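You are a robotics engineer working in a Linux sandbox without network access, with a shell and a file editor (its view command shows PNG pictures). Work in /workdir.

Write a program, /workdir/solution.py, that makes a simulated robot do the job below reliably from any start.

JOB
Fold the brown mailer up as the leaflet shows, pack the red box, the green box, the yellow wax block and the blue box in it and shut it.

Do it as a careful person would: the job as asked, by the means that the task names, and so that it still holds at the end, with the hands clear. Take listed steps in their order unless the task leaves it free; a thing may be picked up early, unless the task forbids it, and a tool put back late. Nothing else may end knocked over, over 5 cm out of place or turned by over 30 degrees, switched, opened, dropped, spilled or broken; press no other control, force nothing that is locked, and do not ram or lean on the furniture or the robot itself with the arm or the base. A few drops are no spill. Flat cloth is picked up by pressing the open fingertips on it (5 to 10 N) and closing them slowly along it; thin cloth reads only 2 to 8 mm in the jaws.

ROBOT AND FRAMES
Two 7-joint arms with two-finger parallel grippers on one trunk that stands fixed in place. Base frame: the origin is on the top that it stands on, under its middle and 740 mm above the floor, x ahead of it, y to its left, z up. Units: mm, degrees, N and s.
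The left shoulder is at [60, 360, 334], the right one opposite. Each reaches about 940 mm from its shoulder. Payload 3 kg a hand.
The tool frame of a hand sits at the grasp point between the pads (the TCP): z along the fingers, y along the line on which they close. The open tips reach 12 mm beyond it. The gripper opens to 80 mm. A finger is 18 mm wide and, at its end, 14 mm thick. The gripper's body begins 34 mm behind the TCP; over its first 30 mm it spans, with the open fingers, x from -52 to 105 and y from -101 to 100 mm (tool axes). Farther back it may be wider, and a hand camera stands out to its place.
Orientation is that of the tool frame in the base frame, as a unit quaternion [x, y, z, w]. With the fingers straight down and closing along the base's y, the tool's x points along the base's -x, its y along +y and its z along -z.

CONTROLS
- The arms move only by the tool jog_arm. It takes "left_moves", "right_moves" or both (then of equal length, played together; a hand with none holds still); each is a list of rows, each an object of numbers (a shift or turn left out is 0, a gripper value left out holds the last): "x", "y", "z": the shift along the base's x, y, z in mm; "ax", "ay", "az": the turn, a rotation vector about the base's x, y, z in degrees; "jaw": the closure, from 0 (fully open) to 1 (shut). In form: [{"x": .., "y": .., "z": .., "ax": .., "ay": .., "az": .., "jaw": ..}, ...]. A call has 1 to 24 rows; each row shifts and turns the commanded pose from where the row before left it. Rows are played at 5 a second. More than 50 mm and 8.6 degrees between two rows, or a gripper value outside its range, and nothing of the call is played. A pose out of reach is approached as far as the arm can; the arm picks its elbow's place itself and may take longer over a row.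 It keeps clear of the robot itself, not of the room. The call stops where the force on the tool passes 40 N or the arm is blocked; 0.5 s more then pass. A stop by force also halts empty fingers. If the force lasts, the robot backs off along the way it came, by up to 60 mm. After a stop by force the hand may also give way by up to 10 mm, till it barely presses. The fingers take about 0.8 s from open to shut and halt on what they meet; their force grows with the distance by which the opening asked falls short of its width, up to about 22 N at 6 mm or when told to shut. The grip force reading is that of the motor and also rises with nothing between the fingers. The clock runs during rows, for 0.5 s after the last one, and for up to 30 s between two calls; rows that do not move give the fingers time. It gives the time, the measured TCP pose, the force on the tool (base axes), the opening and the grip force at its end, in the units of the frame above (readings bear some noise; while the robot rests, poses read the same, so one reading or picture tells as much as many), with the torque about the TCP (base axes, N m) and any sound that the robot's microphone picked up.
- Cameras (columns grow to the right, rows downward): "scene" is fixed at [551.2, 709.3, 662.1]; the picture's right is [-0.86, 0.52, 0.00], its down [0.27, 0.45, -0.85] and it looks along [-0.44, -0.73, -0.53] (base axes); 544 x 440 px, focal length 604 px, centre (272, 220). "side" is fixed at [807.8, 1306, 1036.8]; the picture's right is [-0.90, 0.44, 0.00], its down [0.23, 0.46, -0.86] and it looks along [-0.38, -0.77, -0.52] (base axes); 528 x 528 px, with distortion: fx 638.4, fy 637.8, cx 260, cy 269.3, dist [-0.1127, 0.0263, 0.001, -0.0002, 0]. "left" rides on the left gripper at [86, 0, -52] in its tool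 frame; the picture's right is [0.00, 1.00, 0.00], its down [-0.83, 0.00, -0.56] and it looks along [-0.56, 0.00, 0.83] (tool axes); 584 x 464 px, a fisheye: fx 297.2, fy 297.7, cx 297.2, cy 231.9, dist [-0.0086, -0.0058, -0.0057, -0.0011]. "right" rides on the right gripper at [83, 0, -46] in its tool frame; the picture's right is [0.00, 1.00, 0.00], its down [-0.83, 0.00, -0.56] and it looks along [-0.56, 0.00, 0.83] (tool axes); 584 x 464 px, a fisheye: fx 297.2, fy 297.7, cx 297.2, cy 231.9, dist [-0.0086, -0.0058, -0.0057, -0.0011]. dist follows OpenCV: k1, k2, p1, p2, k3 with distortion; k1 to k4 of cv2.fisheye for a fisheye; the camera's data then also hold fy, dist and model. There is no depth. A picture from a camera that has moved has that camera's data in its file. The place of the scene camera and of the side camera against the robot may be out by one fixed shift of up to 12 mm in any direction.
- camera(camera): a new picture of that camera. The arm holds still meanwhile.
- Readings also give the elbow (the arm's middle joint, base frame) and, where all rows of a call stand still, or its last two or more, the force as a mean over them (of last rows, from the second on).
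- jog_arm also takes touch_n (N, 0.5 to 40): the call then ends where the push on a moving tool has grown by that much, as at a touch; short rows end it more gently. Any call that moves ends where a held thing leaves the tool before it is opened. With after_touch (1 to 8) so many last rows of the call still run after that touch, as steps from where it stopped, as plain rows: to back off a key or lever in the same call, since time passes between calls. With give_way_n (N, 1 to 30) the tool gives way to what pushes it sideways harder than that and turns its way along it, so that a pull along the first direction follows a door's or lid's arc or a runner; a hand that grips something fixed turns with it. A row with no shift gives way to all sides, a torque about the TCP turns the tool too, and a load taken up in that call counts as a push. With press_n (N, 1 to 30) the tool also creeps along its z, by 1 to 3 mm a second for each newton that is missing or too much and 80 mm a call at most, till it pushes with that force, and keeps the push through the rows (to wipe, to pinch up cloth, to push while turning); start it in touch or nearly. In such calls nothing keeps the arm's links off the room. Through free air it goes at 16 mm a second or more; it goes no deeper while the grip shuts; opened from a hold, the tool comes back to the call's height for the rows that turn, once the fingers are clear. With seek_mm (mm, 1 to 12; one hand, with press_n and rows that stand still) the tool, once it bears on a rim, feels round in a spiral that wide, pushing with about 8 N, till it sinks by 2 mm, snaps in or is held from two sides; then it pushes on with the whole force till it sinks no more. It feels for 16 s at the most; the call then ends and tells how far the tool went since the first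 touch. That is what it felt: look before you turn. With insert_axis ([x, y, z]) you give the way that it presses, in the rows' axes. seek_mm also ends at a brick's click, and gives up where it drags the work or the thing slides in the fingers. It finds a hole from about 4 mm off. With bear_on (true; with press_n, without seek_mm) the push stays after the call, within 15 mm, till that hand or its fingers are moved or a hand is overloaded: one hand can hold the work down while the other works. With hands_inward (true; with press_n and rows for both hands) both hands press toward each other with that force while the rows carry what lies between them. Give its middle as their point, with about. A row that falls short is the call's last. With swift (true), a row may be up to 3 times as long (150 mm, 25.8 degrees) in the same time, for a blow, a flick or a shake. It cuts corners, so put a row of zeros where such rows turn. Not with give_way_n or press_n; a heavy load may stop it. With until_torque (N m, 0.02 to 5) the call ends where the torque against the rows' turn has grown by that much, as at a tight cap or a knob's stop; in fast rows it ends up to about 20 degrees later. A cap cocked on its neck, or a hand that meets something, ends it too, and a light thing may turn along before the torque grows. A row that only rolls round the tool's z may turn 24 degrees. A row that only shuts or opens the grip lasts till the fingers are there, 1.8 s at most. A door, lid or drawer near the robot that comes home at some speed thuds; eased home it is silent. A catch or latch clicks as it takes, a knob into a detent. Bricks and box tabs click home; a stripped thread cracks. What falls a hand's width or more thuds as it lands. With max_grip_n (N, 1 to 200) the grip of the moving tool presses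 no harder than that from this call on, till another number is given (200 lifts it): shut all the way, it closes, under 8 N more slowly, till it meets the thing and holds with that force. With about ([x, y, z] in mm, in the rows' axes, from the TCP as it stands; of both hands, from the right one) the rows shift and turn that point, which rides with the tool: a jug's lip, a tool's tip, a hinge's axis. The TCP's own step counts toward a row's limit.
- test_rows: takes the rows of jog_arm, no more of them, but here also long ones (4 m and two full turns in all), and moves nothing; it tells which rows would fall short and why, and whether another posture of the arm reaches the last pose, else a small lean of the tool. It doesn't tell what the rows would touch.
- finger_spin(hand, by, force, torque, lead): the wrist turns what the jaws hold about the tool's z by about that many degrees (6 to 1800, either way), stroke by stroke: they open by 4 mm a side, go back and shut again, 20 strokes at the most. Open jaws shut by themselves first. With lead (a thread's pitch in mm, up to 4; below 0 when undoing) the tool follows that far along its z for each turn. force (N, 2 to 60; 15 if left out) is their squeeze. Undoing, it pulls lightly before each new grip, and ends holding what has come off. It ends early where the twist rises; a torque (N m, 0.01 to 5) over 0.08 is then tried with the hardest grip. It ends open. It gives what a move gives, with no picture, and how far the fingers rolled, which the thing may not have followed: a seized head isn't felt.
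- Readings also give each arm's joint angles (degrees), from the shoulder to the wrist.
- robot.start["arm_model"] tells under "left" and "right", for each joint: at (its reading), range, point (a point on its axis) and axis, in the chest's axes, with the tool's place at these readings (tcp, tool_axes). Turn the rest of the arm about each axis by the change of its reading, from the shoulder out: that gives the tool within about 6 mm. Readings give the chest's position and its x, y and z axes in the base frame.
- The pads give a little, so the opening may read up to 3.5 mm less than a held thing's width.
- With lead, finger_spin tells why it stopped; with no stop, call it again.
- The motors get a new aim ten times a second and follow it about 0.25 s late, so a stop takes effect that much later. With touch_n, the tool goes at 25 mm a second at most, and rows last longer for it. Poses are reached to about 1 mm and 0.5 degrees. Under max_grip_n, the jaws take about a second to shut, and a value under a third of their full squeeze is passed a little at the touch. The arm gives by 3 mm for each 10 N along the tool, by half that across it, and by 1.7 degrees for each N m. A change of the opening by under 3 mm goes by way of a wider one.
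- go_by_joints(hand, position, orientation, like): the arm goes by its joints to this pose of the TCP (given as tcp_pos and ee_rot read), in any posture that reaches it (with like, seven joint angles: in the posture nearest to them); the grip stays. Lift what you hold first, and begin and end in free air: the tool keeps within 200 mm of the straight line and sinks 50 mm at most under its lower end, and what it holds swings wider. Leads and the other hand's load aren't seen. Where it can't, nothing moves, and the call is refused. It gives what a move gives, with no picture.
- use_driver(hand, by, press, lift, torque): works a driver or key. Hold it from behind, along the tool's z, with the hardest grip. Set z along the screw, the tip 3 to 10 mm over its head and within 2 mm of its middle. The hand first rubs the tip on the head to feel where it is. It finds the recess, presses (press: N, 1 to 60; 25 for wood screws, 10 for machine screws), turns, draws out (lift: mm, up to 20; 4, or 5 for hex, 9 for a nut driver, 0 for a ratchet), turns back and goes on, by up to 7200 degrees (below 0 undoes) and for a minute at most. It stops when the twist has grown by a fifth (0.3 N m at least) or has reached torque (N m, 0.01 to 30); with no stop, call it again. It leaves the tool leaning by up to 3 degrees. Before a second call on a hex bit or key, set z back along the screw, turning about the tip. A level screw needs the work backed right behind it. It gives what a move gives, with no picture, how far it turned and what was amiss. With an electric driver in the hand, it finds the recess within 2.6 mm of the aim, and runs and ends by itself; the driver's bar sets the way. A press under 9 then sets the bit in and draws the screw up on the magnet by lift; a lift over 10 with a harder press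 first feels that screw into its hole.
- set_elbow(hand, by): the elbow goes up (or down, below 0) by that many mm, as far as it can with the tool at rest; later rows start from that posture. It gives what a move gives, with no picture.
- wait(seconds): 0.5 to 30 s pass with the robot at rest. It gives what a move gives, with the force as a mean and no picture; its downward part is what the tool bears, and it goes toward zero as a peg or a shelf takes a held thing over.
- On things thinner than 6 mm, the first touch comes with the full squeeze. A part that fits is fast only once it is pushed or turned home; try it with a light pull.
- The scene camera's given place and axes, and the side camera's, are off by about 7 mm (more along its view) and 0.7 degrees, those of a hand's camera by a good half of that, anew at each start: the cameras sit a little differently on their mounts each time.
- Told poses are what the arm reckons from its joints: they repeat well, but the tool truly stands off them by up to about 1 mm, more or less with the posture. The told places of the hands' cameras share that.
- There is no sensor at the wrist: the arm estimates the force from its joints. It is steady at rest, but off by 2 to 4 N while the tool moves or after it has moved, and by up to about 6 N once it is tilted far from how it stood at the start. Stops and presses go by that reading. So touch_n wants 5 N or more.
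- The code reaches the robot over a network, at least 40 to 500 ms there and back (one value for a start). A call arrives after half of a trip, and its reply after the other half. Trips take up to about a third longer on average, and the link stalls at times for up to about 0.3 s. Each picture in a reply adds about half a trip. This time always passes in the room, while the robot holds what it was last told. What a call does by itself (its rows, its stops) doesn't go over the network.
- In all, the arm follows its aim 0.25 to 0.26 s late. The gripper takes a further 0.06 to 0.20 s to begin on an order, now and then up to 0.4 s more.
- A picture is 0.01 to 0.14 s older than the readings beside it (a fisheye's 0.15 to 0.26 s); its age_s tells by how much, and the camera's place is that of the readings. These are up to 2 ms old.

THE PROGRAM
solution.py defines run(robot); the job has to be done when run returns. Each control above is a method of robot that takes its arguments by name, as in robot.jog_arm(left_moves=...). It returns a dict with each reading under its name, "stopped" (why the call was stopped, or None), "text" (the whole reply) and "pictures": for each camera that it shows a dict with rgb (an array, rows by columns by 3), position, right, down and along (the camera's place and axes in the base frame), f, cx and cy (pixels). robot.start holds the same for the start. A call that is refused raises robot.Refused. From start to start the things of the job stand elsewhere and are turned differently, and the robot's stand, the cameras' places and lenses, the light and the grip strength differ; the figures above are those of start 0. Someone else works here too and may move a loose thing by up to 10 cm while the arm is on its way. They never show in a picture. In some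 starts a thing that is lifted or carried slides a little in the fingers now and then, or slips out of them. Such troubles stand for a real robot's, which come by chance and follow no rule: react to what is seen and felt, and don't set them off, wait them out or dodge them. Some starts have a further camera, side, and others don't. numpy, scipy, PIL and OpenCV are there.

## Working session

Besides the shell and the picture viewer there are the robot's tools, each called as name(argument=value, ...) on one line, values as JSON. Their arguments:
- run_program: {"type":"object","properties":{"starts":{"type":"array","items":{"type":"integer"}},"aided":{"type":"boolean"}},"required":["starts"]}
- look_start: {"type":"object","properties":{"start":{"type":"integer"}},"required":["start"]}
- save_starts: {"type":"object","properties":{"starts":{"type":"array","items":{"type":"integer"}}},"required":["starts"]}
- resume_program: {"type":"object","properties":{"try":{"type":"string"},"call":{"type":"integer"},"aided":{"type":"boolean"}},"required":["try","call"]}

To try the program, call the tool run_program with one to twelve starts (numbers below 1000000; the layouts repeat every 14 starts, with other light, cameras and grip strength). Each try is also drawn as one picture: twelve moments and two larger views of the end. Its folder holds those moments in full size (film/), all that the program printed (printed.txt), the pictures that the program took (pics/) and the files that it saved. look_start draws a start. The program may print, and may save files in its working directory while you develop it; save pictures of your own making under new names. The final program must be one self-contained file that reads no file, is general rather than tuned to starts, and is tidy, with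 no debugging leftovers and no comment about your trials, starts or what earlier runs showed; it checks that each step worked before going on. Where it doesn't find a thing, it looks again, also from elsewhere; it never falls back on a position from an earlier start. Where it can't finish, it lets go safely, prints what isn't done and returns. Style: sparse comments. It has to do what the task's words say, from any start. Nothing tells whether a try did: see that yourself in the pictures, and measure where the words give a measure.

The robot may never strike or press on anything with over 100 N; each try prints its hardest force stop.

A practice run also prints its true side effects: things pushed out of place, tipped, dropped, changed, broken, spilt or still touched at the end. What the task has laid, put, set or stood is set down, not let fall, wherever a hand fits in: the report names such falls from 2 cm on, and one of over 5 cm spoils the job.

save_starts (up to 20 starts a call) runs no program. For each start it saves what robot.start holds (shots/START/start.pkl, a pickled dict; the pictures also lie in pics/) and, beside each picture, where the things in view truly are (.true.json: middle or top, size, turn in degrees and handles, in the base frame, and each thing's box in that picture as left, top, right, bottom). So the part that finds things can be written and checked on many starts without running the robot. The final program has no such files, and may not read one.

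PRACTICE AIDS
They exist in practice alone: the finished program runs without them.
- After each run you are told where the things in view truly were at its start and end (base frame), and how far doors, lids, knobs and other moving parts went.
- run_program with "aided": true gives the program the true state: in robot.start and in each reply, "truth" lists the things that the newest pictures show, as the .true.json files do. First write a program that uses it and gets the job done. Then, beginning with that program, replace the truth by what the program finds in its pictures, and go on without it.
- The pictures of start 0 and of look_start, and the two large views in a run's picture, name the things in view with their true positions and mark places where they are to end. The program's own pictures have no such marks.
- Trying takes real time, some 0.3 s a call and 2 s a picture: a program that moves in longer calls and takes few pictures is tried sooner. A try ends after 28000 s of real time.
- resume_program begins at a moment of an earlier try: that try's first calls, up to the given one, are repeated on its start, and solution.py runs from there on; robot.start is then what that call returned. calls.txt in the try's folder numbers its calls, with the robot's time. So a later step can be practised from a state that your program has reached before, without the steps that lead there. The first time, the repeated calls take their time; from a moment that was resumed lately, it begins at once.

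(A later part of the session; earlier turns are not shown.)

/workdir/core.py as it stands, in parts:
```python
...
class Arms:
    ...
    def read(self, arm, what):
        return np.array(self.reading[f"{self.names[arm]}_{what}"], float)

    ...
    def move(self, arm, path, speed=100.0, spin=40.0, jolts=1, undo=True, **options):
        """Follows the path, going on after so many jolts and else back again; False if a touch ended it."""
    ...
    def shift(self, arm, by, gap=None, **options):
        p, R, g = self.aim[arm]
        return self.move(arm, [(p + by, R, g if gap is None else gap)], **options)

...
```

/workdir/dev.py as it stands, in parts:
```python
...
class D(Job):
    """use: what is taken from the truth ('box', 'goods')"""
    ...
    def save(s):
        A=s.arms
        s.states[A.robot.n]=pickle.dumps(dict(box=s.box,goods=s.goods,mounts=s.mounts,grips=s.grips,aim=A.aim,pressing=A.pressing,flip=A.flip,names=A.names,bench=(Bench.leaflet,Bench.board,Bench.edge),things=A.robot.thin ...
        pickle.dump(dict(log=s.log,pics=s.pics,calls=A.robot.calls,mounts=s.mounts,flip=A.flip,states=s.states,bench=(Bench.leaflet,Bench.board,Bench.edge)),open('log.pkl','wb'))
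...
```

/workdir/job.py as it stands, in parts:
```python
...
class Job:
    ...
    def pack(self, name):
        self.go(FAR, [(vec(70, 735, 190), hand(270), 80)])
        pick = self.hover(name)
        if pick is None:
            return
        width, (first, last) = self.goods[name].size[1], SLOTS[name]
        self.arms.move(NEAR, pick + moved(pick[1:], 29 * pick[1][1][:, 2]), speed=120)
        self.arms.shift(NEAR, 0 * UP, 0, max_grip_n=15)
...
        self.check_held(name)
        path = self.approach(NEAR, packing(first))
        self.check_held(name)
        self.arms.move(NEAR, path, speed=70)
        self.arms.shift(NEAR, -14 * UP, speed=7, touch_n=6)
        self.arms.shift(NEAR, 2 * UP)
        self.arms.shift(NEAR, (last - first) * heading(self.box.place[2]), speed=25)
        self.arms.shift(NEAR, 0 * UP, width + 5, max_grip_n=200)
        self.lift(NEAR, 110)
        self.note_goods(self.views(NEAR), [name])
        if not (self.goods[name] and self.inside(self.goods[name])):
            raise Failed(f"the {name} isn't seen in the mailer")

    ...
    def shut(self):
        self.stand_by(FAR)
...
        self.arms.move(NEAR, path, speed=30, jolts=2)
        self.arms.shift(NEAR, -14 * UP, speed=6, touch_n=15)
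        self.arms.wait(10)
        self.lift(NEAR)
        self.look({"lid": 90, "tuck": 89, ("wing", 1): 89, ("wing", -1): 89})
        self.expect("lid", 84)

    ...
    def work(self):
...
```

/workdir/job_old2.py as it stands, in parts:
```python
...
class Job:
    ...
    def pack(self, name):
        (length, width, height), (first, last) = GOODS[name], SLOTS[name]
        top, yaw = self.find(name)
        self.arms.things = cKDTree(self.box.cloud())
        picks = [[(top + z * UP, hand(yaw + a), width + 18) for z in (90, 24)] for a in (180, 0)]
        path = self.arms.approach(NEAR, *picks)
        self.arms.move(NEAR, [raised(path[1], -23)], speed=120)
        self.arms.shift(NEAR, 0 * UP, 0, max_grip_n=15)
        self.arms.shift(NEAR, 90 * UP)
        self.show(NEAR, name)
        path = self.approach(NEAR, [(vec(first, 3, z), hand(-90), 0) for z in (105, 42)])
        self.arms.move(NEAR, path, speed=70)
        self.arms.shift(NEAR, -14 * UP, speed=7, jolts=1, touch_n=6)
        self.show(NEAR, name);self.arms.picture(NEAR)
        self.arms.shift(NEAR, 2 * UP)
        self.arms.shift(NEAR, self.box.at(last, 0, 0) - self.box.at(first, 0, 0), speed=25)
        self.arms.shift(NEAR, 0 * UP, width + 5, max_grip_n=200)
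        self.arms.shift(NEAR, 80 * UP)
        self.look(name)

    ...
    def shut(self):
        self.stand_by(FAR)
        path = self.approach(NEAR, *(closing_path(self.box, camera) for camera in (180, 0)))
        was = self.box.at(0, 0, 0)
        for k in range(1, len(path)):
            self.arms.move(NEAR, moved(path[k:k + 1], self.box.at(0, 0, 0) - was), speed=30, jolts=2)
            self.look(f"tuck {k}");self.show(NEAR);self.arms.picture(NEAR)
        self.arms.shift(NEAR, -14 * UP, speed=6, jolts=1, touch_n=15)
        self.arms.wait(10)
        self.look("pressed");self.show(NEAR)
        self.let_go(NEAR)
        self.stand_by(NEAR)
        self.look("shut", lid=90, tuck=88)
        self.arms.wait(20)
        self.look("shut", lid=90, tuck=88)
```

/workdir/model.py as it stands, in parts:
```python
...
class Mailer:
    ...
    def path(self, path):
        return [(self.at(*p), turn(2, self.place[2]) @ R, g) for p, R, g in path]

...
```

```bash
cd /workdir && cat dev.py mock.py ma.sh vis.py mont.py; ls runs | tail -20
```

```text
import job
from job import *
import time,os,pickle,json,glob,sight
np.set_printoptions(precision=1,suppress=True,linewidth=200)
TN={'front wall':'front','back wall':'back','lid':'lid','tuck flap':'tuck'}
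SN={'front ear':'front ear','back ear':'back ear','outer wall':'outer','wall top':'rim','inner wall':'inner','lid wing':'wing'}
def key(n,mirror):
    n=n[13:]
    if n in TN: return TN[n]
    s,r=n.split(' ',1);return SN[r],(1 if s=='right' else -1)*(-1 if mirror else 1)
def short(k): return k if isinstance(k,str) else (k[0][0]+'e' if 'ear' in k[0] else k[0])+'+-'[k[1]<0]
def angs(a): return ' '.join(f'{short(k)}={v:.0f}' for k,v in a.items() if abs(v)>1.5)
OUT=None
def note(*a):
    global OUT
    OUT=OUT or open('notes.txt','a');print(*a,file=OUT,flush=True)
class Spy:
    def __init__(s,r): s._r=r;s.start=r.start;s.Refused=r.Refused;s.things={};s.n=0;s.last=r.start;s.take(r.start);s.calls=[]
    def take(s,r):
        T=r.get('truth')
        if T is not None: s.things.update({t['name']:t for t in (T['things'] if isinstance(T,dict) else T)})
    def __getattr__(s,m):
        def f(**k):
            s.n+=1
            try: r=getattr(s._r,m)(**k)
            except s.Refused as e: note('  !refused',s.n,m,str(e)[:200],*[np.round(k[x]) for x in ('position','like') if x in k]);raise
            s.take(r)
            s.calls.append((s.n,m,k,{a:b for a,b in r.items() if a not in('pictures','truth')}))
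            ex=[l.split('; the commanded')[0].replace(' (the readings are from after the stop)','').replace('the force on the tool passed its limit','force')[:170] for l in r['text'].split('\n') if l and not l.startswith(('t:','left_','right_','left joints','right joints','chest','stops so','taken')) and 'as was asked' not in l]
            if ex: note('  !',s.n,m,ex)
            return r
        return f
def bl(arm,q,g=80):
    c,r,_=body(arm,np.array(q,float)[None],g);return c[0],r
def allballs(q,gap):
    b=[bl(a,q[a],gap[a]) for a in (0,1)]+[(TRUNK_BALLS[:,:3],TRUNK_BALLS[:,3])]
    return tuple(np.concatenate(x) for x in zip(*b))
ROWS={0:(179,-.01),1:(145,.03),2:(210,-.18),3:(196,-.06),4:(212,-.05),5:(154,.13),6:(165,.11),7:(197,.03),8:(187,-.06),9:(205,-.12),10:(188,-.06),11:(184,.14),12:(198,-.16),13:(188,0)}
PLACES={0:(142,-195,87),2:(174,-150,71),3:(184,-149,98),5:(155,-180,72),6:(192,-155,100),7:(155,-145,81),8:(127,-164,81),9:(174,-145,95),10:(200,-164,100),11:(178,-129,61),13:(128,-183,80),1:(134,-179,-99),4:(50,-169,-96),12:(42,-193,-88)}
def setenv(L):
    Bench.leaflet={1:(451.5,-161.7,1),4:(427,-63,-11),12:(413,-130,15)}.get(L,(900,0,0));Bench.board=(ROWS[L][0]-76,ROWS[L][1]);Bench.edge=700 if L in(1,4,12) else 311
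def true_things(st):
    d={}
    for f in glob.glob(f'/workdir/shots/{st%14}/pics/*.true.json')+glob.glob(f'/workdir/shots/{st%14+14}/pics/*.true.json'):
        T=json.load(open(f));T=T['things'] if isinstance(T,dict) else T
        d.update({t['name']:t for t in T})
    return d
def true_block(t,flip): return Block(t['size'],vec(*t['centre'])*flip,(t['yaw']*flip[1])%180)
class D(Job):
    """use: what is taken from the truth ('box', 'goods')"""
    def __init__(s,robot,use=('box','goods'),check=False):
        r=Spy(robot);s.aided=bool(r.things) or 'left_tcp_pos' not in r.start or not r.start.get('pictures')
        if 'left_tcp_pos' not in r.start: r.start=r.wait(seconds=.5)
        super().__init__(r);s.use=use;s.log=[];s.pics=[];s.cam='side';s.shown={};s.check=check
        s.start=int(os.getcwd().split('start')[1].split('_')[0].split('/')[0])
        job.recognise=s.recognise;job.find_good=s.find_good
        w=s.arms.wait
        def wait(t):
            w(t)
            if t>1.5: s.say('  held',s.true());s.show(0);s.show(1)
        s.arms.wait=wait
    def true(s):
        A=s.arms
        try: A.robot.camera(camera=s.cam)
        except A.robot.Refused: s.cam='scene';A.robot.camera(camera=s.cam)
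        T=A.robot.things;mir=A.flip[1]<0
        if not T: return s.box
        t=T['brown mailer'];ref=s.box.place[2] if s.box else 0
        a={key(n,mir):t['now'] for n,t in T.items() if 'now' in t and 'mailer' in n}
        m=Mailer(t['centre'][0],t['centre'][1]*A.flip[1],wrap((180-t['yaw'] if mir else t['yaw'])-ref)+ref,a);m.tilt=t['tilt']
        return m
    def say(s,tag,m):
        ch={k:v for k,v in m.angles.items() if abs(v-s.shown.get(k,0))>1.5};s.shown.update(ch)
        note(f'#{s.arms.robot.n} t{s.arms.reading["t"]:.0f}',tag,m.place,f'tilt{m.tilt}' if getattr(m,'tilt',0) else '',' '.join(f'{short(k)}={v:.0f}' for k,v in ch.items()))
    def show(s,arm):
        A=s.arms;p=A.pose(arm)[0]
        if p[2]<260: note('      ','NF'[arm],s.box.local(p),'err',p-A.aim[arm][0],'F',A.force(arm),'q',A.joints(arm).round().astype(int),'gap',A.gap(arm))
    def views(s,*arms):
        V=super().views(*arms);A=s.arms
        for k,(v,a) in enumerate(zip(V,arms or (0,1))):
            v.id=len(s.pics);s.pics.append(dict(arm=a,n=A.robot.n-len(V)+k+1,name=A.names[a],pic={k:x for k,x in v.picture.items() if k!='rgb'},png=cv2.imencode('.png',v.rgb)[1],q=[A.joints(a) for a in (0,1)],gap=[A.gap(a) for a in (0,1)],pose=[A.pose(a) for a in (0,1)]))
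        return V
    def recognise(s,guess,views,doubts=(),reach=35,swing=12,**k):
        import inspect
        tag='/'.join(f.function for f in inspect.stack()[1:6] if f.function not in('look','achieve','work','run','confirm','<module>','go_on'))
        t=s.true();s.say(tag,t);t0=time.process_time()
        s.log.append(dict(kind='box',tag=tag,n=s.arms.robot.n,guess=guess,views=[v.id for v in views],doubts=doubts,reach=reach,swing=swing,true=t,k=k))
        if 'box' in s.use and swing<180 and not s.check: return t
        b=sight.recognise(guess,views,doubts,reach,swing,**k)
        if b is None: note('    saw NONE')
        elif s.arms.robot.things: note('    saw',np.r_[b.place[:2]-t.place[:2],wrap(b.place[2]-t.place[2])],angs({k:b.angles[k]-t.angles[k] for k in PANELS if abs(b.angles[k]-t.angles[k])>2.5}),np.round(support(b,views),2).tolist(),f'{time.process_time()-t0:.1f}s')
        else: s.say('    saw',b)
        return t if 'box' in s.use and swing<180 else b
    def find_good(s,view,name,*a,**k):
        T=s.arms.robot.things;t=true_block(T[name],s.arms.flip) if name in T else None
        s.log.append(dict(kind='good',n=s.arms.robot.n,name=name,view=view.id,true=T.get(name),box=s.box,a=a,k=k))
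        if t: note('    good',name,t.middle,s.box.local(t.middle),T[name]['yaw'],T[name]['tilt'])
        if 'goods' in s.use: return 1,t
        m,b=sight.find_good(view,name,*a,**k)
        note('    saw',round(m,2),b and ((b.middle-t.middle,round(wrap(b.yaw-t.yaw,180),1)) if t else b.middle))
        return m,b
    def achieve(s,name,*a):
        note('==',name,s.arms.robot.n);super().achieve(name,*a)
        if 'survey' in name: note('bench',Bench.leaflet,Bench.board,Bench.edge,s.box.place,*s.mounts)
        s.save()
    def withdraw(s):
        import sys;note('WITHDRAW',sys.exc_info()[1]);super().withdraw()
    states={}
    def save(s):
        A=s.arms
        s.states[A.robot.n]=pickle.dumps(dict(box=s.box,goods=s.goods,mounts=s.mounts,grips=s.grips,aim=A.aim,pressing=A.pressing,flip=A.flip,names=A.names,bench=(Bench.leaflet,Bench.board,Bench.edge),things=A.robot.things))
        pickle.dump(dict(log=s.log,pics=s.pics,calls=A.robot.calls,mounts=s.mounts,flip=A.flip,states=s.states,bench=(Bench.leaflet,Bench.board,Bench.edge)),open('log.pkl','wb'))
    def restore(s,run,n):
        d=pickle.loads(pickle.load(open(f'/workdir/runs/{run}/log.pkl','rb'))['states'][n]);A=s.arms
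        s.box,s.goods,s.mounts,s.grips,A.aim,A.pressing,A.flip,A.names,(Bench.leaflet,Bench.board,Bench.edge),A.robot.things=d.values();A.robot.n+=n
    def go_on(s,first,last=99):
        steps=s.steps()
        if Bench.edge>400 and steps[0][1]==s.front_wall or Bench.edge<400 and steps[0][1]!=s.front_wall: steps[:2]=steps[1::-1]
        try:
            for st in steps[first:last]: s.achieve(*st)
        except Failed as e: print('FAILED',e)
        finally: s.save()
"""kinematics-only stand-in for the robot (canonical frame): python3 mock.py LAYOUT [-v]"""
from dev import *
import sys,core,strokes
VERB='-v' in sys.argv
class Mock:
    class Refused(Exception): pass
    def __init__(s,q=None):
        s.q=[np.array(a,float) for a in (q or ([9,13,4,110,-1,57,14],[5,3,1,122,0,55,6]))];s.g=[80,80];s.t=0;s.n=0;s.held=2.;s.start=s.r()
    def r(s,stop=None):
        d={'stopped':stop,'text':'click','t':round(s.t,1)}
        for a,n in enumerate(('right','left')):
            p,R=tool_pose(a,s.q[a]);d.update({n+'_tcp_pos':p,n+'_ee_rot':Rot.from_matrix(R).as_quat(),n+'_joint angles':s.q[a],n+'_finger_gap':max(s.g[a],s.held),n+'_ft_force':np.zeros(3)})
        return d
    def wait(s,seconds): s.t+=seconds;s.n+=1;return s.r()
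    def go_by_joints(s,hand,position,orientation,like): s.q[hand=='left']=np.array(like);s.t+=3;s.n+=1;return s.r()
    def jog_arm(s,left_moves=None,right_moves=None,touch_n=None,**k):
        if left_moves and right_moves:
            for l,r in zip(left_moves,right_moves): s.jog_arm(left_moves=[l]);s.jog_arm(right_moves=[r]);s.n-=2;s.t-=1.8
            s.n+=1;return s.r()
        s.n+=1;s.t+=.8;a=int(left_moves is not None);rows=left_moves or right_moves;p,R=tool_pose(a,s.q[a]);low=99;sl=99
        assert len(rows)<=24
        if touch_n: rows=rows[:len(rows)//2]
        for r in rows:
            assert np.linalg.norm([r['x'],r['y'],r['z']])<=50 and np.linalg.norm([r['ax'],r['ay'],r['az']])<=8.6
            p=p+vec(r['x'],r['y'],r['z']);R=Rot.from_rotvec([r['ax'],r['ay'],r['az']],degrees=True).as_matrix()@R
            q,ok=solve(a,p,R,s.q[a][None],20);s.q[a]=q[0];s.g[a]=80*(1-r['jaw']);s.t+=.2
            if not ok[0]: print('  MOCK unreachable',s.n,'NF'[a],p,q[0].round());break
            c=clearance(a,q,s.g[a],bl(1-a,s.q[1-a],s.g[1-a]))[0]
            if c<low: low=c;w=why(a,q[0],s.g[a],bl(1-a,s.q[1-a],s.g[1-a]))
            sl=min(sl,np.minimum(q-LOW,HIGH-q).min())
        if (low<3 or sl<1.) and not (p[1]>130 and w['leaf']<=low+1) and s.n>2: print('  MOCK tight',s.n,'NF'[a],round(low),round(sl),p,s.q[a].round(),{k:int(v) for k,v in w.items() if v<12})
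        return s.r('as was asked' if touch_n else None)
class M(Job):
    def views(s,*arms): s.arms.wait(.5);return [None]
    def note_goods(s,views,names=GOODS):
        for n in names: s.goods[n]=Block(GOODS[n],s.box.at(0,0,13),0) if n in s.packed else true_block(true_things(s.L)[n],FLIP if s.L in(1,4,12) else np.ones(3))
    packed=set()
    def check_held(s,name): s.packed.add(name)
    def drag(s,goal):
        super().drag(goal);s.box=s.box.put(s.box.place+(goal-s.box.place)*(.9,.9,0))
    def survey(s):
        s.arms.together([[raised(pose, 410 - pose[0][2])] for pose in s.arms.aim], speed=200);s.overview(340)
        s.box=Mailer(*PLACES[s.L]);setenv(s.L);s.note_goods([]);s.stand_by(NEAR)
    k=0
    def achieve(s,name,action,doubts):
        s.k+=1
        if f'-{s.k}' in sys.argv: sys.exit()
        t=time.time();print('==',name,s.arms.reading['t'],s.arms.robot.n);action()
        if time.time()-t>8: print('   took',round(time.time()-t))
_ap=Arms.approach
def _lap(s,arm,*paths,sweeping=False):
    k=_ap(s,arm,*paths,sweeping=sweeping);w=_p(arm,paths[k],s.balls(1-arm),None if sweeping else s.things,s.joints(arm))
    if w[0][0]<7: print('  plan','NF'[arm],k,paths[k][-1][0],round(w[0][0]))
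    return k
Arms.approach=_lap
job.recognise=lambda guess,*a,**k:guess
def why(arm,q,gap,others=None):
    c,r,link=body(arm,q[None],gap);x,y,z=c[0].T;inner=link<=1
    return dict(trunk=gap_between(c[:,link>=2],r[link>=2],TRUNK_BALLS[:,:3],TRUNK_BALLS[:,3])[0].round(),self=gap_between(c[:,link>=4],r[link>=4],c[:,inner],r[inner])[0].round(),
      other=gap_between(c,r+8*(link<6),*others)[0].round() if others else 99,leaf=(Bench.room(c[0])-r+5).min().round(),slack=np.minimum(q-LOW,HIGH-q).min().round())
_p=core.postures
def _lp(arm,path,others=None,things=None,hint=None):
    w=_p(arm,path,others,things,hint)
    if hint is None: return w
    if not w: print('  MOCK plan','NF'[arm],path[-1][0],"none") if VERB else 0;return w
    r,t=w[0];ws=[why(arm,q,path[-1][2],others) for q in t];m={k:(int(min(x[k] for x in ws)),int(np.argmin([x[k] for x in ws]))) for k in ws[0]}
    if VERB: print('  MOCK plan','NF'[arm],path[-1][0].round(),'room',round(r),t[0].round().astype(int),t[-1].round().astype(int),len(t),{k:v for k,v in m.items() if v[0]<(6 if k=='slack' else 20)})
    return w
core.postures=_lp
_r=core.route
def _lr(*a):
    t=time.time();w=_r(*a)
    if w is None or len(a)>6 and a[6]<10 or VERB and len(w)>1: print('  MOCK route',w and len(w),a[6:],round(time.time()-t,1),clearance(a[0],np.array([a[1],a[2]]),*a[3:6]))
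    return w
core.route=_lr
_b=Station.best
def cardwhy(b):
    P=b.cloud();S=P[P[:,2]>6];o={'bench':Bench.room(P).min(),'com':Bench.edge-25-P[:,0].mean()}
    if len(S): o['feet']=gap_between(S,np.full(len(S),5),FEET[:,:3],FEET[:,3])
    return {k:int(v) for k,v in o.items() if v<12}
def diag(s,place):
    print('  diag',place,[cardwhy(b.put(place)) for b in s.boxes]);box=s.boxes[0].put(place);things=cKDTree(box.cloud()) if len(s.boxes)==1 else None
    for scene in s.scenes:
        others=None
        for arm,path in scene:
            w=_p(arm,box.path(path),others,things)
            if not w: print('    ','NF'[arm],'none');continue
            r,t=w[0];ws=[why(arm,q,path[-1][2],others) for q in t];m={k:(int(min(x[k] for x in ws)),int(np.argmin([x[k] for x in ws]))) for k in ws[0]}
            print('    ','NF'[arm],'room',round(r),t[0].round().astype(int),t[-1].round().astype(int),len(t),{k:v for k,v in m.items() if v[0]<(6 if k=='slack' else 15)})
            others=bl(arm,t[-1],3)
def _lb(s,*a):
    if '-d' in sys.argv and s.room(a[0])<14: diag(s,a[0])
    t=time.time();r=_b(s,*a)
    if '-d' in sys.argv and r[1]<10: diag(s,r[0])
    print('  station',r[0],round(r[1],1),f'{time.time()-t:.0f}s');return r
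Station.best=_lb
_w=Mailer.way
def _lw(s,goal):
    w=_w(s,goal);r=[round(s.put(p).room()) for p in w]
    if min(r)<6: print('  way',[(p.round().tolist(),x) for p,x in zip(w,r) if x<6])
    return w
Mailer.way=_lw
if __name__=='__main__':
    j=M(Mock());j.L=int(sys.argv[1]);j.work();print(j.arms.reading['t'],j.arms.robot.n)
export OMP_NUM_THREADS=1; mkdir -p mk
echo ${@:-0 1 2 3 4 5 6 7 8 9 10 11 12 13} | tr ' ' '\n' | xargs -P2 -I{} sh -c 'python3 mock.py {} > mk/{}.txt 2>&1'
for L in ${@:-0 1 2 3 4 5 6 7 8 9 10 11 12 13}; do echo "--L$L"; python3 - <<EE
import re
o='';k=0
for l in open('mk/$L.txt'):
    if l.startswith('=='): k+=1
    elif l.startswith('  station'): o+=f' {k}:'+','.join(re.findall(r'-?\d+',l.split(']')[0]))+'/'+l.split(']')[1].split()[0]
    elif 'took' not in l: o+=f'\n  {k} '+' '.join(l.split())[:150]+'\n'
print(o.replace('\n\n','\n').rstrip())
EE
done
from dev import *
from sight import *
import pickle,cam
def allballs(q,gap):
    b=[bl(a,q[a],gap[a]) for a in (0,1)]+[(TRUNK_BALLS[:,:3],TRUNK_BALLS[:,3])]
    return tuple(np.concatenate(x) for x in zip(*b))
def draw(view,box,s=2,mask=True):
    im=cv2.resize(view.rgb,None,fx=s,fy=s,interpolation=cv2.INTER_CUBIC)
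    if mask:
        m=cv2.resize((view.depth<2000).astype(np.uint8),im.shape[1::-1],interpolation=cv2.INTER_NEAREST)>0;im[m]=im[m]*(1,.8,1)
    if box:
        P,T,seen=edges(box,view.eye);seen&=view.shows(P);mt,w=view.match(P[seen],T[seen],1)
        for p,m in zip(view.project(P[seen]),mt): cv2.circle(im,tuple(np.round(((p+.5)*s-.5)*16).astype(int)),12,(0,255,0) if m>.1 else (255,0,0),-1,cv2.LINE_AA,4)
    return im
import json,glob
def true_things(st):
    d={}
    for f in glob.glob(f'/workdir/shots/{st%14}/pics/*.true.json')+glob.glob(f'/workdir/shots/{st%14+14}/pics/*.true.json'):
        T=json.load(open(f));T=T['things'] if isinstance(T,dict) else T
        d.update({t['name']:t for t in T})
    return d
import sys,cv2,numpy as np
# mont.py out cols x0,y0,x1,y1 scale files...
out,cols,box,sc=sys.argv[1],int(sys.argv[2]),sys.argv[3],float(sys.argv[4]);ims=[]
for f in sys.argv[5:]:
    a=cv2.imread(f)
    if box!='-': x0,y0,x1,y1=map(int,box.split(','));a=a[y0:y1,x0:x1]
    ims.append(cv2.resize(a,None,fx=sc,fy=sc,interpolation=cv2.INTER_AREA if sc<1 else cv2.INTER_CUBIC))
h,w=max(a.shape[0] for a in ims),max(a.shape[1] for a in ims);S=np.zeros((h*((len(ims)+cols-1)//cols),w*cols,3),np.uint8)
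for i,a in enumerate(ims): S[i//cols*h:i//cols*h+a.shape[0],i%cols*w:i%cols*w+a.shape[1]]=a
cv2.imwrite(out,S)
047_start0
048_start0
049_start0
050_start0
051_start0
052_start0
053_start0
054_start0
055_start0
056_start0
057_start0
058_start0
059_start0
060_start0
061_start15
061_start16
061_start18
061_start20
061_start25
061_start26
```

```bash
cd /workdir && python3 - <<'E'
s=open('job.py').read()
s=s.replace("for camera in (180, 0)))\n        self.arms.move(NEAR, path, speed=30, jolts=2)","for camera in (180, 0)), sweeping=True)\n        self.arms.move(NEAR, path, speed=30, jolts=2)")
s=s.replace("        self.arms.shift(NEAR, 90 * UP)\n        self.check_held","        self.arms.shift(NEAR, -90 * pick[1][1][:, 2])\n        self.check_held")
open('job.py','w').write(s)
E
grep -n "sweeping=True" job.py; grep -n "\-90 \* pick" job.py
cat > solution.py <<'E'
import sys;sys.path.insert(0,'/workdir')
from dev import *
def run(robot):
    j=D(robot)
    try: j.work()
    finally: j.save()
E
time ./ma.sh 1 2
```

```text
149:        grip, part = options[self.go(arm, *(taking(grip) + leading(grip, part) for grip, part in options), sweeping=True)]
271:        path = self.approach(NEAR, up + push + leave, sweeping=True)
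441:        path = self.approach(NEAR, *(closing_path(self.box, camera) for camera in (180, 0)), sweeping=True)
393:        self.arms.shift(NEAR, -90 * pick[1][1][:, 2])
--L1
 2:115,-170,-99/7.8 2:166,-167,-99/6.5
  2 plan F 0 [ 127.5 -162.1 14. ] 5
 3:237,-165,96/7.7
  3 way [([237.0, -165.0, 96.0], 3)]
  3 way [([237.0, -165.0, 96.0], 3)]
 4:295,-217,88/13.8 6:276,-45,90/8.9 7:260,-105,112/14.0 9:287,-105,100/14.0 10:235,-46,-80/14.0
  17 The mailer is folded, packed and shut.
  17 838.3 370
--L2
 2:256,-165,71/12.5 3:225,-130,222/14.0 4:265,-180,100/13.2 5:280,-198,94/14.0 6:287,-60,126/14.0 8:260,-113,112/13.7 9:287,-105,100/14.0 10:235,-42,-80/14.0
  12 plan N 0 [ 2. 210. 62.] 4
  17 The mailer is folded, packed and shut.
  17 749.0 333
real	0m56.697s
user	1m29.196s
sys	0m1.466s
```

run_program(starts=[0,11,1,12], aided=true)

```text
start 0: the program ran to its end; ended at 353 s after 212 calls; force stops 0; side effects: none; picture: runs/062_start0/film.png
truly, at the start (base frame, mm): brown mailer middle [142.0, -195.0, 2.0], turned 87.0 degrees; red box middle [97.0, 179.0, 22.0], turned 89.0 degrees; brown mailer inside top [138.0, -195.0, 3.0], turned 87.0 degrees; green box middle [29.0, 179.0, 22.0], turned 89.0 degrees; yellow wax block middle [229.0, 177.0, 21.0], turned 89.0 degrees; blue box middle [164.0, 178.0, 21.0], turned 89.0 degrees
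truly, at the end (base frame, mm): brown mailer middle [461.0, -129.0, -646.0], turned 86.0 degrees; red box middle [97.0, 179.0, 22.0], turned 89.0 degrees; brown mailer inside top [465.0, -130.0, -644.0], turned 86.0 degrees; green box middle [29.0, 179.0, 22.0], turned 89.0 degrees; yellow wax block middle [229.0, 177.0, 21.0], turned 89.0 degrees; blue box middle [164.0, 178.0, 21.0], turned 89.0 degrees; order board middle [134.0, 178.0, 6.0], turned 89.0 degrees
truly, parts that move: brown mailer left front ear turns from 90 (shut) to 0 (open) degrees: -0 at the start, -22 to 0.2 on the way, -9.2 at the end; brown mailer left inner wall turns from 90 (shut) to 0 (open) degrees: 0 at the start, 0 to 0 on the way, -0 at the end; brown mailer left wall top turns from 90 (shut) to 0 (open) degrees: 0 at the start, -0.2 to 0 on the way, -0.2 at the end; brown mailer left outer wall turns from 90 (shut) to 0 (open) degrees: 0 at the start, 0 to 1.2 on the way, 0.1 at the end; brown mailer front wall turns from 90 (shut) to 0 (open) degrees: 0 at the start, -0.1 to 144.5 on the way, 84.7 at the end; brown mailer right front ear turns from 90 (shut) to 0 (open) degrees: -0 at the start, -22.8 to -0 on the way, -9.6 at the end; brown mailer back wall turns from 90 (shut) to 0 (open) degrees: -0 at the start, -0.3 to 137 on the way, 70.4 at the end; brown mailer right outer wall turns from 90 (shut) to 0 (open) degrees: 0 at the start, 0 to 0.9 on the way, 0.9 at the end
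While folding a pair of ears in, the mailer has moved; trying again.
While folding a pair of ears in, the mailer wasn't gripped; trying again.
While folding a pair of ears in, the mailer wasn't gripped; trying again.
Stopped: the mailer wasn't gripped. Not done: folding a pair of ears in, raising a side wall, rolling a side wall in, turning the mailer for packing, packing the red box, packing the green box, packing the yellow wax block, packing the blue box, bending the tuck flap, bending the wings in, shutting the lid.

start 11: the program ran to its end; ended at 1005 s after 572 calls; force stops 4, the hardest at 40 N; side effects: mailer on the floor; order wax on the floor; order bearings on the floor; order brake on the floor; order ends on the floor; picture: runs/062_start11/film.png
truly, at the start (base frame, mm): brown mailer middle [178.0, -129.0, 2.0], turned 61.0 degrees; red box middle [65.0, 193.0, 22.0], turned 98.0 degrees; brown mailer inside top [174.0, -127.0, 3.0], turned 61.0 degrees; green box middle [-3.0, 183.0, 22.0], turned 98.0 degrees; yellow wax block middle [195.0, 211.0, 21.0], turned 98.0 degrees; blue box middle [131.0, 202.0, 21.0], turned 98.0 degrees; brown mailer right front ear middle [322.0, -62.0, 2.0], turned to -0.0 degrees (shut 90.0, open 0.0); brown mailer right inner wall middle [276.0, 50.0, 2.0], turned to 0.0 degrees (shut 90.0, open 0.0); brown mailer right wall top middle [260.0, 20.0, 2.0], turned to 0.0 degrees (shut 90.0, open 0.0); brown mailer right outer wall middle [243.0, -11.0, 2.0], turned to 0.0 degrees (shut 90.0, open 0.0)
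truly, at the end (base frame, mm): brown mailer middle [634.0, -112.0, -674.0], turned -108.0 degrees; red box middle [387.0, 84.0, -730.0], turned 143.0 degrees; brown mailer inside top [636.0, -113.0, -678.0], turned -108.0 degrees; green box middle [292.0, 109.0, -730.0], turned 178.0 degrees; yellow wax block middle [382.0, 18.0, -722.0], turned -174.0 degrees; blue box middle [362.0, -69.0, -731.0], turned 154.0 degrees
truly, parts that move: brown mailer right front ear turns from 90 (shut) to 0 (open) degrees: -0 at the start, -24.7 to 142.1 on the way, 89.5 at the end; brown mailer right inner wall turns from 90 (shut) to 0 (open) degrees: 0 at the start, 0 to 118.8 on the way, 100.6 at the end; brown mailer right wall top turns from 90 (shut) to 0 (open) degrees: 0 at the start, 0 to 97.9 on the way, 78.6 at the end; brown mailer right outer wall turns from 90 (shut) to 0 (open) degrees: 0 at the start, -0.1 to 90.4 on the way, 89.6 at the end; brown mailer right back ear turns from 90 (shut) to 0 (open) degrees: 0 at the start, -5.6 to 138.9 on the way, 89.5 at the end; brown mailer front wall turns from 90 (shut) to 0 (open) degrees: 0 at the start, 0 to 145.2 on the way, 85.8 at the end; brown mailer left front ear turns from 90 (shut) to 0 (open) degrees: -0 at the start, -23.8 to 141.5 on the way, 89.5 at the end; brown mailer back wall turns from 90 (shut) to 0 (open) degrees: -0 at the start, -0.4 to 137.5 on the way, 85.8 at the end
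While bending the tuck flap, the tuck panel is bent by 9 degrees; trying again.
While bending the tuck flap, the tuck panel is bent by 33 degrees; trying again.
While bending the tuck flap, the tuck panel is bent by 33 degrees; trying again.
Stopped: the tuck panel is bent by 33 degrees. Not done: bending the tuck flap, bending the wings in, shutting the lid.

start 1: the program ran to its end; ended at 550 s after 260 calls; force stops 0; side effects: none; picture: runs/062_start1/film.png
truly, at the start (base frame, mm): brown mailer middle [134.0, 179.0, 2.0], turned -81.0 degrees; red box middle [200.0, -151.0, 22.0], turned -92.0 degrees; brown mailer inside top [138.0, 179.0, 3.0], turned -81.0 degrees; green box middle [268.0, -153.0, 22.0], turned -92.0 degrees; yellow wax block middle [68.0, -147.0, 21.0], turned -92.0 degrees; blue box middle [133.0, -149.0, 21.0], turned -92.0 degrees; mailer leaflet middle [548.0, 160.0, 133.0], turned -91.0 degrees; teal t-shirt middle [476.0, -338.0, 35.0], its own corners (two of the hem, then the upper outer ends) [[481.0, -257.0, 2.0], [499.0, -333.0, 1.0], [378.0, -354.0, 1.0], [549.0, -277.0, 3.0]], the middle of its top edge [424.0, -430.0, 2.0], 17% lying open; brown mailer tuck flap middle [411.0, 222.0, 2.0], turned to -0.0 degrees (shut 90.0, open 0.0); yellow cloth middle [388.0, -562.0, 13.0], its own corners [[438.0, -614.0, 5.0], [482.0, -509.0, 1.0], [312.0, -470.0, 1.0], [296.0, -666.0, 1.0]], 40% lying open; brown mailer lid middle [322.0, 208.0, 2.0], turned to 0.0 degrees (shut 90.0, open 0.0); brown mailer left lid wing middle [305.0, 322.0, 2.0], turned to 0.0 degrees (shut 90.0, open 0.0)
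truly, at the end (base frame, mm): brown mailer middle [259.0, 163.0, 2.0], turned 77.0 degrees; red box middle [200.0, -151.0, 22.0], turned -92.0 degrees; brown mailer inside top [255.0, 164.0, 3.0], turned 77.0 degrees; green box middle [268.0, -153.0, 22.0], turned -92.0 degrees; yellow wax block middle [68.0, -147.0, 21.0], turned -92.0 degrees; blue box middle [133.0, -149.0, 21.0], turned -92.0 degrees; brown mailer right lid wing middle [172.0, 302.0, 115.0], turned to 0.5 degrees (shut 90.0, open 0.0); brown mailer right inner wall middle [305.0, 362.0, 2.0], turned to -0.0 degrees (shut 90.0, open 0.0); brown mailer right wall top middle [297.0, 329.0, 2.0], turned to 0.0 degrees (shut 90.0, open 0.0); brown mailer right back ear middle [217.0, 305.0, 30.0], turned to -1.1 degrees (shut 90.0, open 0.0); brown mailer right outer wall middle [290.0, 295.0, 2.0], turned to -0.0 degrees (shut 90.0, open 0.0); teal t-shirt middle [476.0, -338.0, 35.0], its own corners (two of the hem, then the upper outer ends) [[481.0, -257.0, 2.0], [499.0, -333.0, 1.0], [378.0, -354.0, 1.0], [549.0, -277.0, 3.0]], the middle of its top edge [424.0, -430.0, 2.0], 17% lying open; brown mailer right front ear middle [380.0, 267.0, 2.0], turned to 0.3 degrees (shut 90.0, open 0.0); order board middle [163.0, -150.0, 6.0], turned -92.0 degrees; brown mailer tuck flap middle [98.0, 201.0, 190.0], turned to 0.9 degrees (shut 90.0, open 0.0); brown mailer left inner wall middle [212.0, -35.0, 2.0], turned to -0.0 degrees (shut 90.0, open 0.0)
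truly, parts that move: brown mailer tuck flap turns from 90 (shut) to 0 (open) degrees: -0 at the start, -0.4 to 8.3 on the way, 0.9 at the end; brown mailer lid turns from 90 (shut) to 0 (open) degrees: 0 at the start, -40.8 to 35.7 on the way, -17.7 at the end; brown mailer left lid wing turns from 90 (shut) to 0 (open) degrees: 0 at the start, -1.4 to 0.6 on the way, -1.3 at the end; brown mailer right lid wing turns from 90 (shut) to 0 (open) degrees: 0 at the start, 0 to 0.5 on the way, 0.5 at the end; brown mailer back wall turns from 90 (shut) to 0 (open) degrees: -0 at the start, -0 to 135.5 on the way, 74.3 at the end; brown mailer left back ear turns from 90 (shut) to 0 (open) degrees: 0 at the start, -2.2 to 0.1 on the way, -1.2 at the end; brown mailer right back ear turns from 90 (shut) to 0 (open) degrees: 0 at the start, -2.2 to 0 on the way, -1.1 at the end; brown mailer right outer wall turns from 90 (shut) to 0 (open) degrees: 0 at the start, 0 to 0.2 on the way, -0 at the end
While raising the back wall, there is no room to work on the mailer; trying again.
While raising the front wall, the right arm fell short; trying again.
While raising the front wall, the right arm finds no free way; trying again.
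While raising the front wall, the right arm finds no free way; trying again.
Stopped: the right arm finds no free way. Not done: raising the front wall, folding a pair of ears in, raising a side wall, rolling a side wall in, turning the mailer for packing, packing the red box, packing the green box, packing the yellow wax block, packing the blue box, bending the tuck flap, bending the wings in, shutting the lid.

start 12: the program ran to its end; ended at 393 s after 212 calls; force stops 5, the hardest at 57 N; side effects: none; picture: runs/062_start12/film.png
truly, at the start (base frame, mm): brown mailer middle [42.0, 193.0, 2.0], turned -92.0 degrees; red box middle [151.0, -174.0, 22.0], turned -81.0 degrees; brown mailer inside top [46.0, 193.0, 3.0], turned -92.0 degrees; green box middle [218.0, -163.0, 22.0], turned -81.0 degrees; yellow wax block middle [21.0, -195.0, 21.0], turned -81.0 degrees; blue box middle [85.0, -184.0, 21.0], turned -81.0 degrees; mailer leaflet middle [506.0, 105.0, 133.0], turned -105.0 degrees; teal t-shirt middle [426.0, -388.0, 35.0], its own corners (two of the hem, then the upper outer ends) [[431.0, -307.0, 2.0], [449.0, -383.0, 1.0], [328.0, -404.0, 1.0], [499.0, -327.0, 3.0]], the middle of its top edge [374.0, -480.0, 2.0], 17% lying open; brown mailer tuck flap middle [322.0, 183.0, 2.0], turned to -0.0 degrees (shut 90.0, open 0.0); yellow cloth middle [338.0, -612.0, 13.0], its own corners [[389.0, -664.0, 5.0], [432.0, -559.0, 1.0], [262.0, -519.0, 1.0], [246.0, -716.0, 1.0]], 40% lying open
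truly, at the end (base frame, mm): brown mailer middle [67.0, 152.0, 2.0], turned -94.0 degrees; red box middle [151.0, -174.0, 22.0], turned -81.0 degrees; brown mailer inside top [71.0, 151.0, 3.0], turned -94.0 degrees; green box middle [218.0, -163.0, 22.0], turned -81.0 degrees; yellow wax block middle [21.0, -195.0, 21.0], turned -81.0 degrees; blue box middle [85.0, -184.0, 21.0], turned -81.0 degrees; brown mailer back wall middle [163.0, 145.0, 2.0], turned to 1.7 degrees (shut 90.0, open 0.0); brown mailer front wall middle [-28.0, 158.0, 2.0], turned to 0.1 degrees (shut 90.0, open 0.0); brown mailer right back ear middle [152.0, 17.0, 2.0], turned to 0.0 degrees (shut 90.0, open 0.0); brown mailer right outer wall middle [58.0, 17.0, 2.0], turned to 0.0 degrees (shut 90.0, open 0.0); brown mailer left back ear middle [170.0, 273.0, 2.0], turned to 0.0 degrees (shut 90.0, open 0.0); brown mailer lid middle [256.0, 138.0, 13.0], turned to 7.2 degrees (shut 90.0, open 0.0); brown mailer left outer wall middle [77.0, 286.0, 2.0], turned to 0.0 degrees (shut 90.0, open 0.0); brown mailer right wall top middle [56.0, -18.0, 2.0], turned to -0.0 degrees (shut 90.0, open 0.0); brown mailer left wall top middle [79.0, 321.0, 2.0], turned to -0.0 degrees (shut 90.0, open 0.0); brown mailer right lid wing middle [249.0, 23.0, 13.0], turned to 0.4 degrees (shut 90.0, open 0.0)
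truly, parts that move: brown mailer tuck flap turns from 90 (shut) to 0 (open) degrees: -0 at the start, -0 to 5.3 on the way, 0.6 at the end; brown mailer left lid wing turns from 90 (shut) to 0 (open) degrees: 0 at the start, 0 to 0.1 on the way, 0.1 at the end; brown mailer lid turns from 90 (shut) to 0 (open) degrees: 0 at the start, 0 to 17.2 on the way, 7.2 at the end; brown mailer right lid wing turns from 90 (shut) to 0 (open) degrees: 0 at the start, 0 to 0.4 on the way, 0.4 at the end; brown mailer back wall turns from 90 (shut) to 0 (open) degrees: -0 at the start, -0 to 9.2 on the way, 1.7 at the end; brown mailer left back ear turns from 90 (shut) to 0 (open) degrees: 0 at the start, 0 to 0.1 on the way, 0 at the end; brown mailer right back ear turns from 90 (shut) to 0 (open) degrees: 0 at the start, 0 to 0.1 on the way, 0 at the end; brown mailer right outer wall turns from 90 (shut) to 0 (open) degrees: 0 at the start, 0 to 0 on the way, 0 at the end
While surveying the bench, the left arm stopped (left hand): the force on the tool passed its limit at 57 N (the readings are from after the stop); the commanded pose is now the measured one; trying again.
While surveying the bench, the left arm stopped (left hand): the force on the tool passed its limit at 40 N (the readings are from after the stop); the commanded pose is now the measured one; trying again.
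While raising the back wall, there is no room to work on the mailer; trying again.
While raising the back wall, there is no room to work on the mailer; trying again.
While raising the back wall, there is no room to work on the mailer; trying again.
Stopped: there is no room to work on the mailer. Not done: raising the back wall, raising the front wall, folding a pair of ears in, raising a side wall, rolling a side wall in, turning the mailer for packing, packing the red box, packing the green box, packing the yellow wax block, packing the blue box, bending the tuck flap, bending the wings in, shutting the lid.
```

```bash
cd /workdir; cut -c1-210 runs/062_start0/notes.txt
```

```text
== surveying the bench 0
#10 t16 survey [ 142. -195.   87.]  
    saw [-1.   0.8 -2. ] be+=3 outer+=4 [477.29, 0.63] 14.1s
    good red box [ 97. 179.  22.] [371.5  65.9  22. ] 89.0 0
    good red box [ 97. 179.  22.] [371.5  65.9  22. ] 89.0 0
    good green box [ 29. 179.  22.] [367.6 133.8  22. ] 89.0 0
    good green box [ 29. 179.  22.] [367.6 133.8  22. ] 89.0 0
    good yellow wax block [229. 177.  21.] [376.9 -66.   21. ] 89.0 0
    good yellow wax block [229. 177.  21.] [376.9 -66.   21. ] 89.0 0
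    good blue box [164. 178.  21.] [374.2  -1.   21. ] 89.0 0
    good blue box [164. 178.  21.] [374.2  -1.   21. ] 89.0 0
bench (900.0, 0.0, 0.0) (np.float64(104.88556630982005), np.float64(-0.016825056789702544)) 322.0 [ 141.9 -195.6   86.8] [  3.7   1.6 -15.8   0.3   0.7  -0.1] [-3.8  3.9  4.3  0.1  0.   0.2]
== raising the front wall 33
#38 t80 approach/drag/bring [ 142. -195.   87.]  
#47 t95 drag/bring/front_wall [ 228. -172.   88.]  
#52 t98 approach/drag/bring [ 228. -172.   88.]  
#60 t107 drag/bring/front_wall [ 253. -167.   88.]  
#65 t111 approach/hold/front_wall [ 253. -167.   88.]  
#75 t146   held [ 251. -169.   87.]  front=144 fe+=-23 fe-=-22
       N [-56.  -34.5  39. ] err [ 2.3 -0.1  2.8] F [4.  2.2 9.8] q [ 20  11   6 160  21  37   8] gap 69.7
       F [78.4 10.4 16.4] err [-0.7 -1.2  0.3] F [-2.3  3.1 20.7] q [ 71  28  -5 137 -42  12 -76] gap 80.0
#81 t151 front_wall [ 251. -169.   87.]  front=86 fe+=-10 fe-=-9
== raising the back wall 81
#89 t162 pinch/steer/bring [ 251. -169.   87.]  
#97 t174 steer/bring/back_wall [ 225. -131.  222.]  
#103 t180 approach/hold/back_wall [ 225. -131.  222.]  
#112 t206   held [ 225. -132.  222.]  front=83 back=95 lid=9 tuck=3
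       N [-25.3  37.3 207.5] err [0.1 0.4 1.2] F [-1.5  0.7 -0.6] q [  3 -10  13 160  56  81  26] gap 39.9
       F [-14.7 -39.1  16.3] err [-0.1 -0.5 -0.1] F [-0.1  4.2 19. ] q [ 80  29 -12 143 -33  -2  55] gap 79.8
#116 t231   held [ 224. -130.  222.]  back=137 lid=-28 tuck=-13 be+=-5 be-=-5
       N [-26.   44.1  41. ] err [ 4.  -3.   4.2] F [ 7.2 -8.8 11.2] q [  2  23  16 153  60  56   9] gap 40.1
       F [-14.8 -40.1  16.5] err [-0.6  0.3  0.1] F [-1.2  4.6 18.2] q [ 81  29 -13 143 -33  -3  56] gap 79.8
#122 t237 back_wall [ 224. -130.  222.]  back=78 lid=-1 be-=-1
== folding a pair of ears in 122
#130 t250 pinch/steer/bring [ 224. -130.  222.]  
#139 t265 steer/bring/present/ears [ 327. -187.   93.] tilt15 front=85 back=70 be+=-1
  ! 140 go_by_joints ['heard: thud, thud']
#145 t272 pinch/steer/bring [ 461. -129.   86.] tilt134 
WITHDRAW the mailer has moved
#157 t284 find_mailer [ 461. -129.   86.] tilt134 
#165 t293 pinch/steer/bring [ 461. -129.   86.] tilt134 
WITHDRAW the mailer wasn't gripped
#178 t310 find_mailer [ 461. -129.   86.] tilt134 
#186 t319 pinch/steer/bring [ 461. -129.   86.] tilt134 
WITHDRAW the mailer wasn't gripped
#199 t335 find_mailer [ 461. -129.   86.] tilt134 
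#207 t344 pinch/steer/bring [ 461. -129.   86.] tilt134 
WITHDRAW None
```

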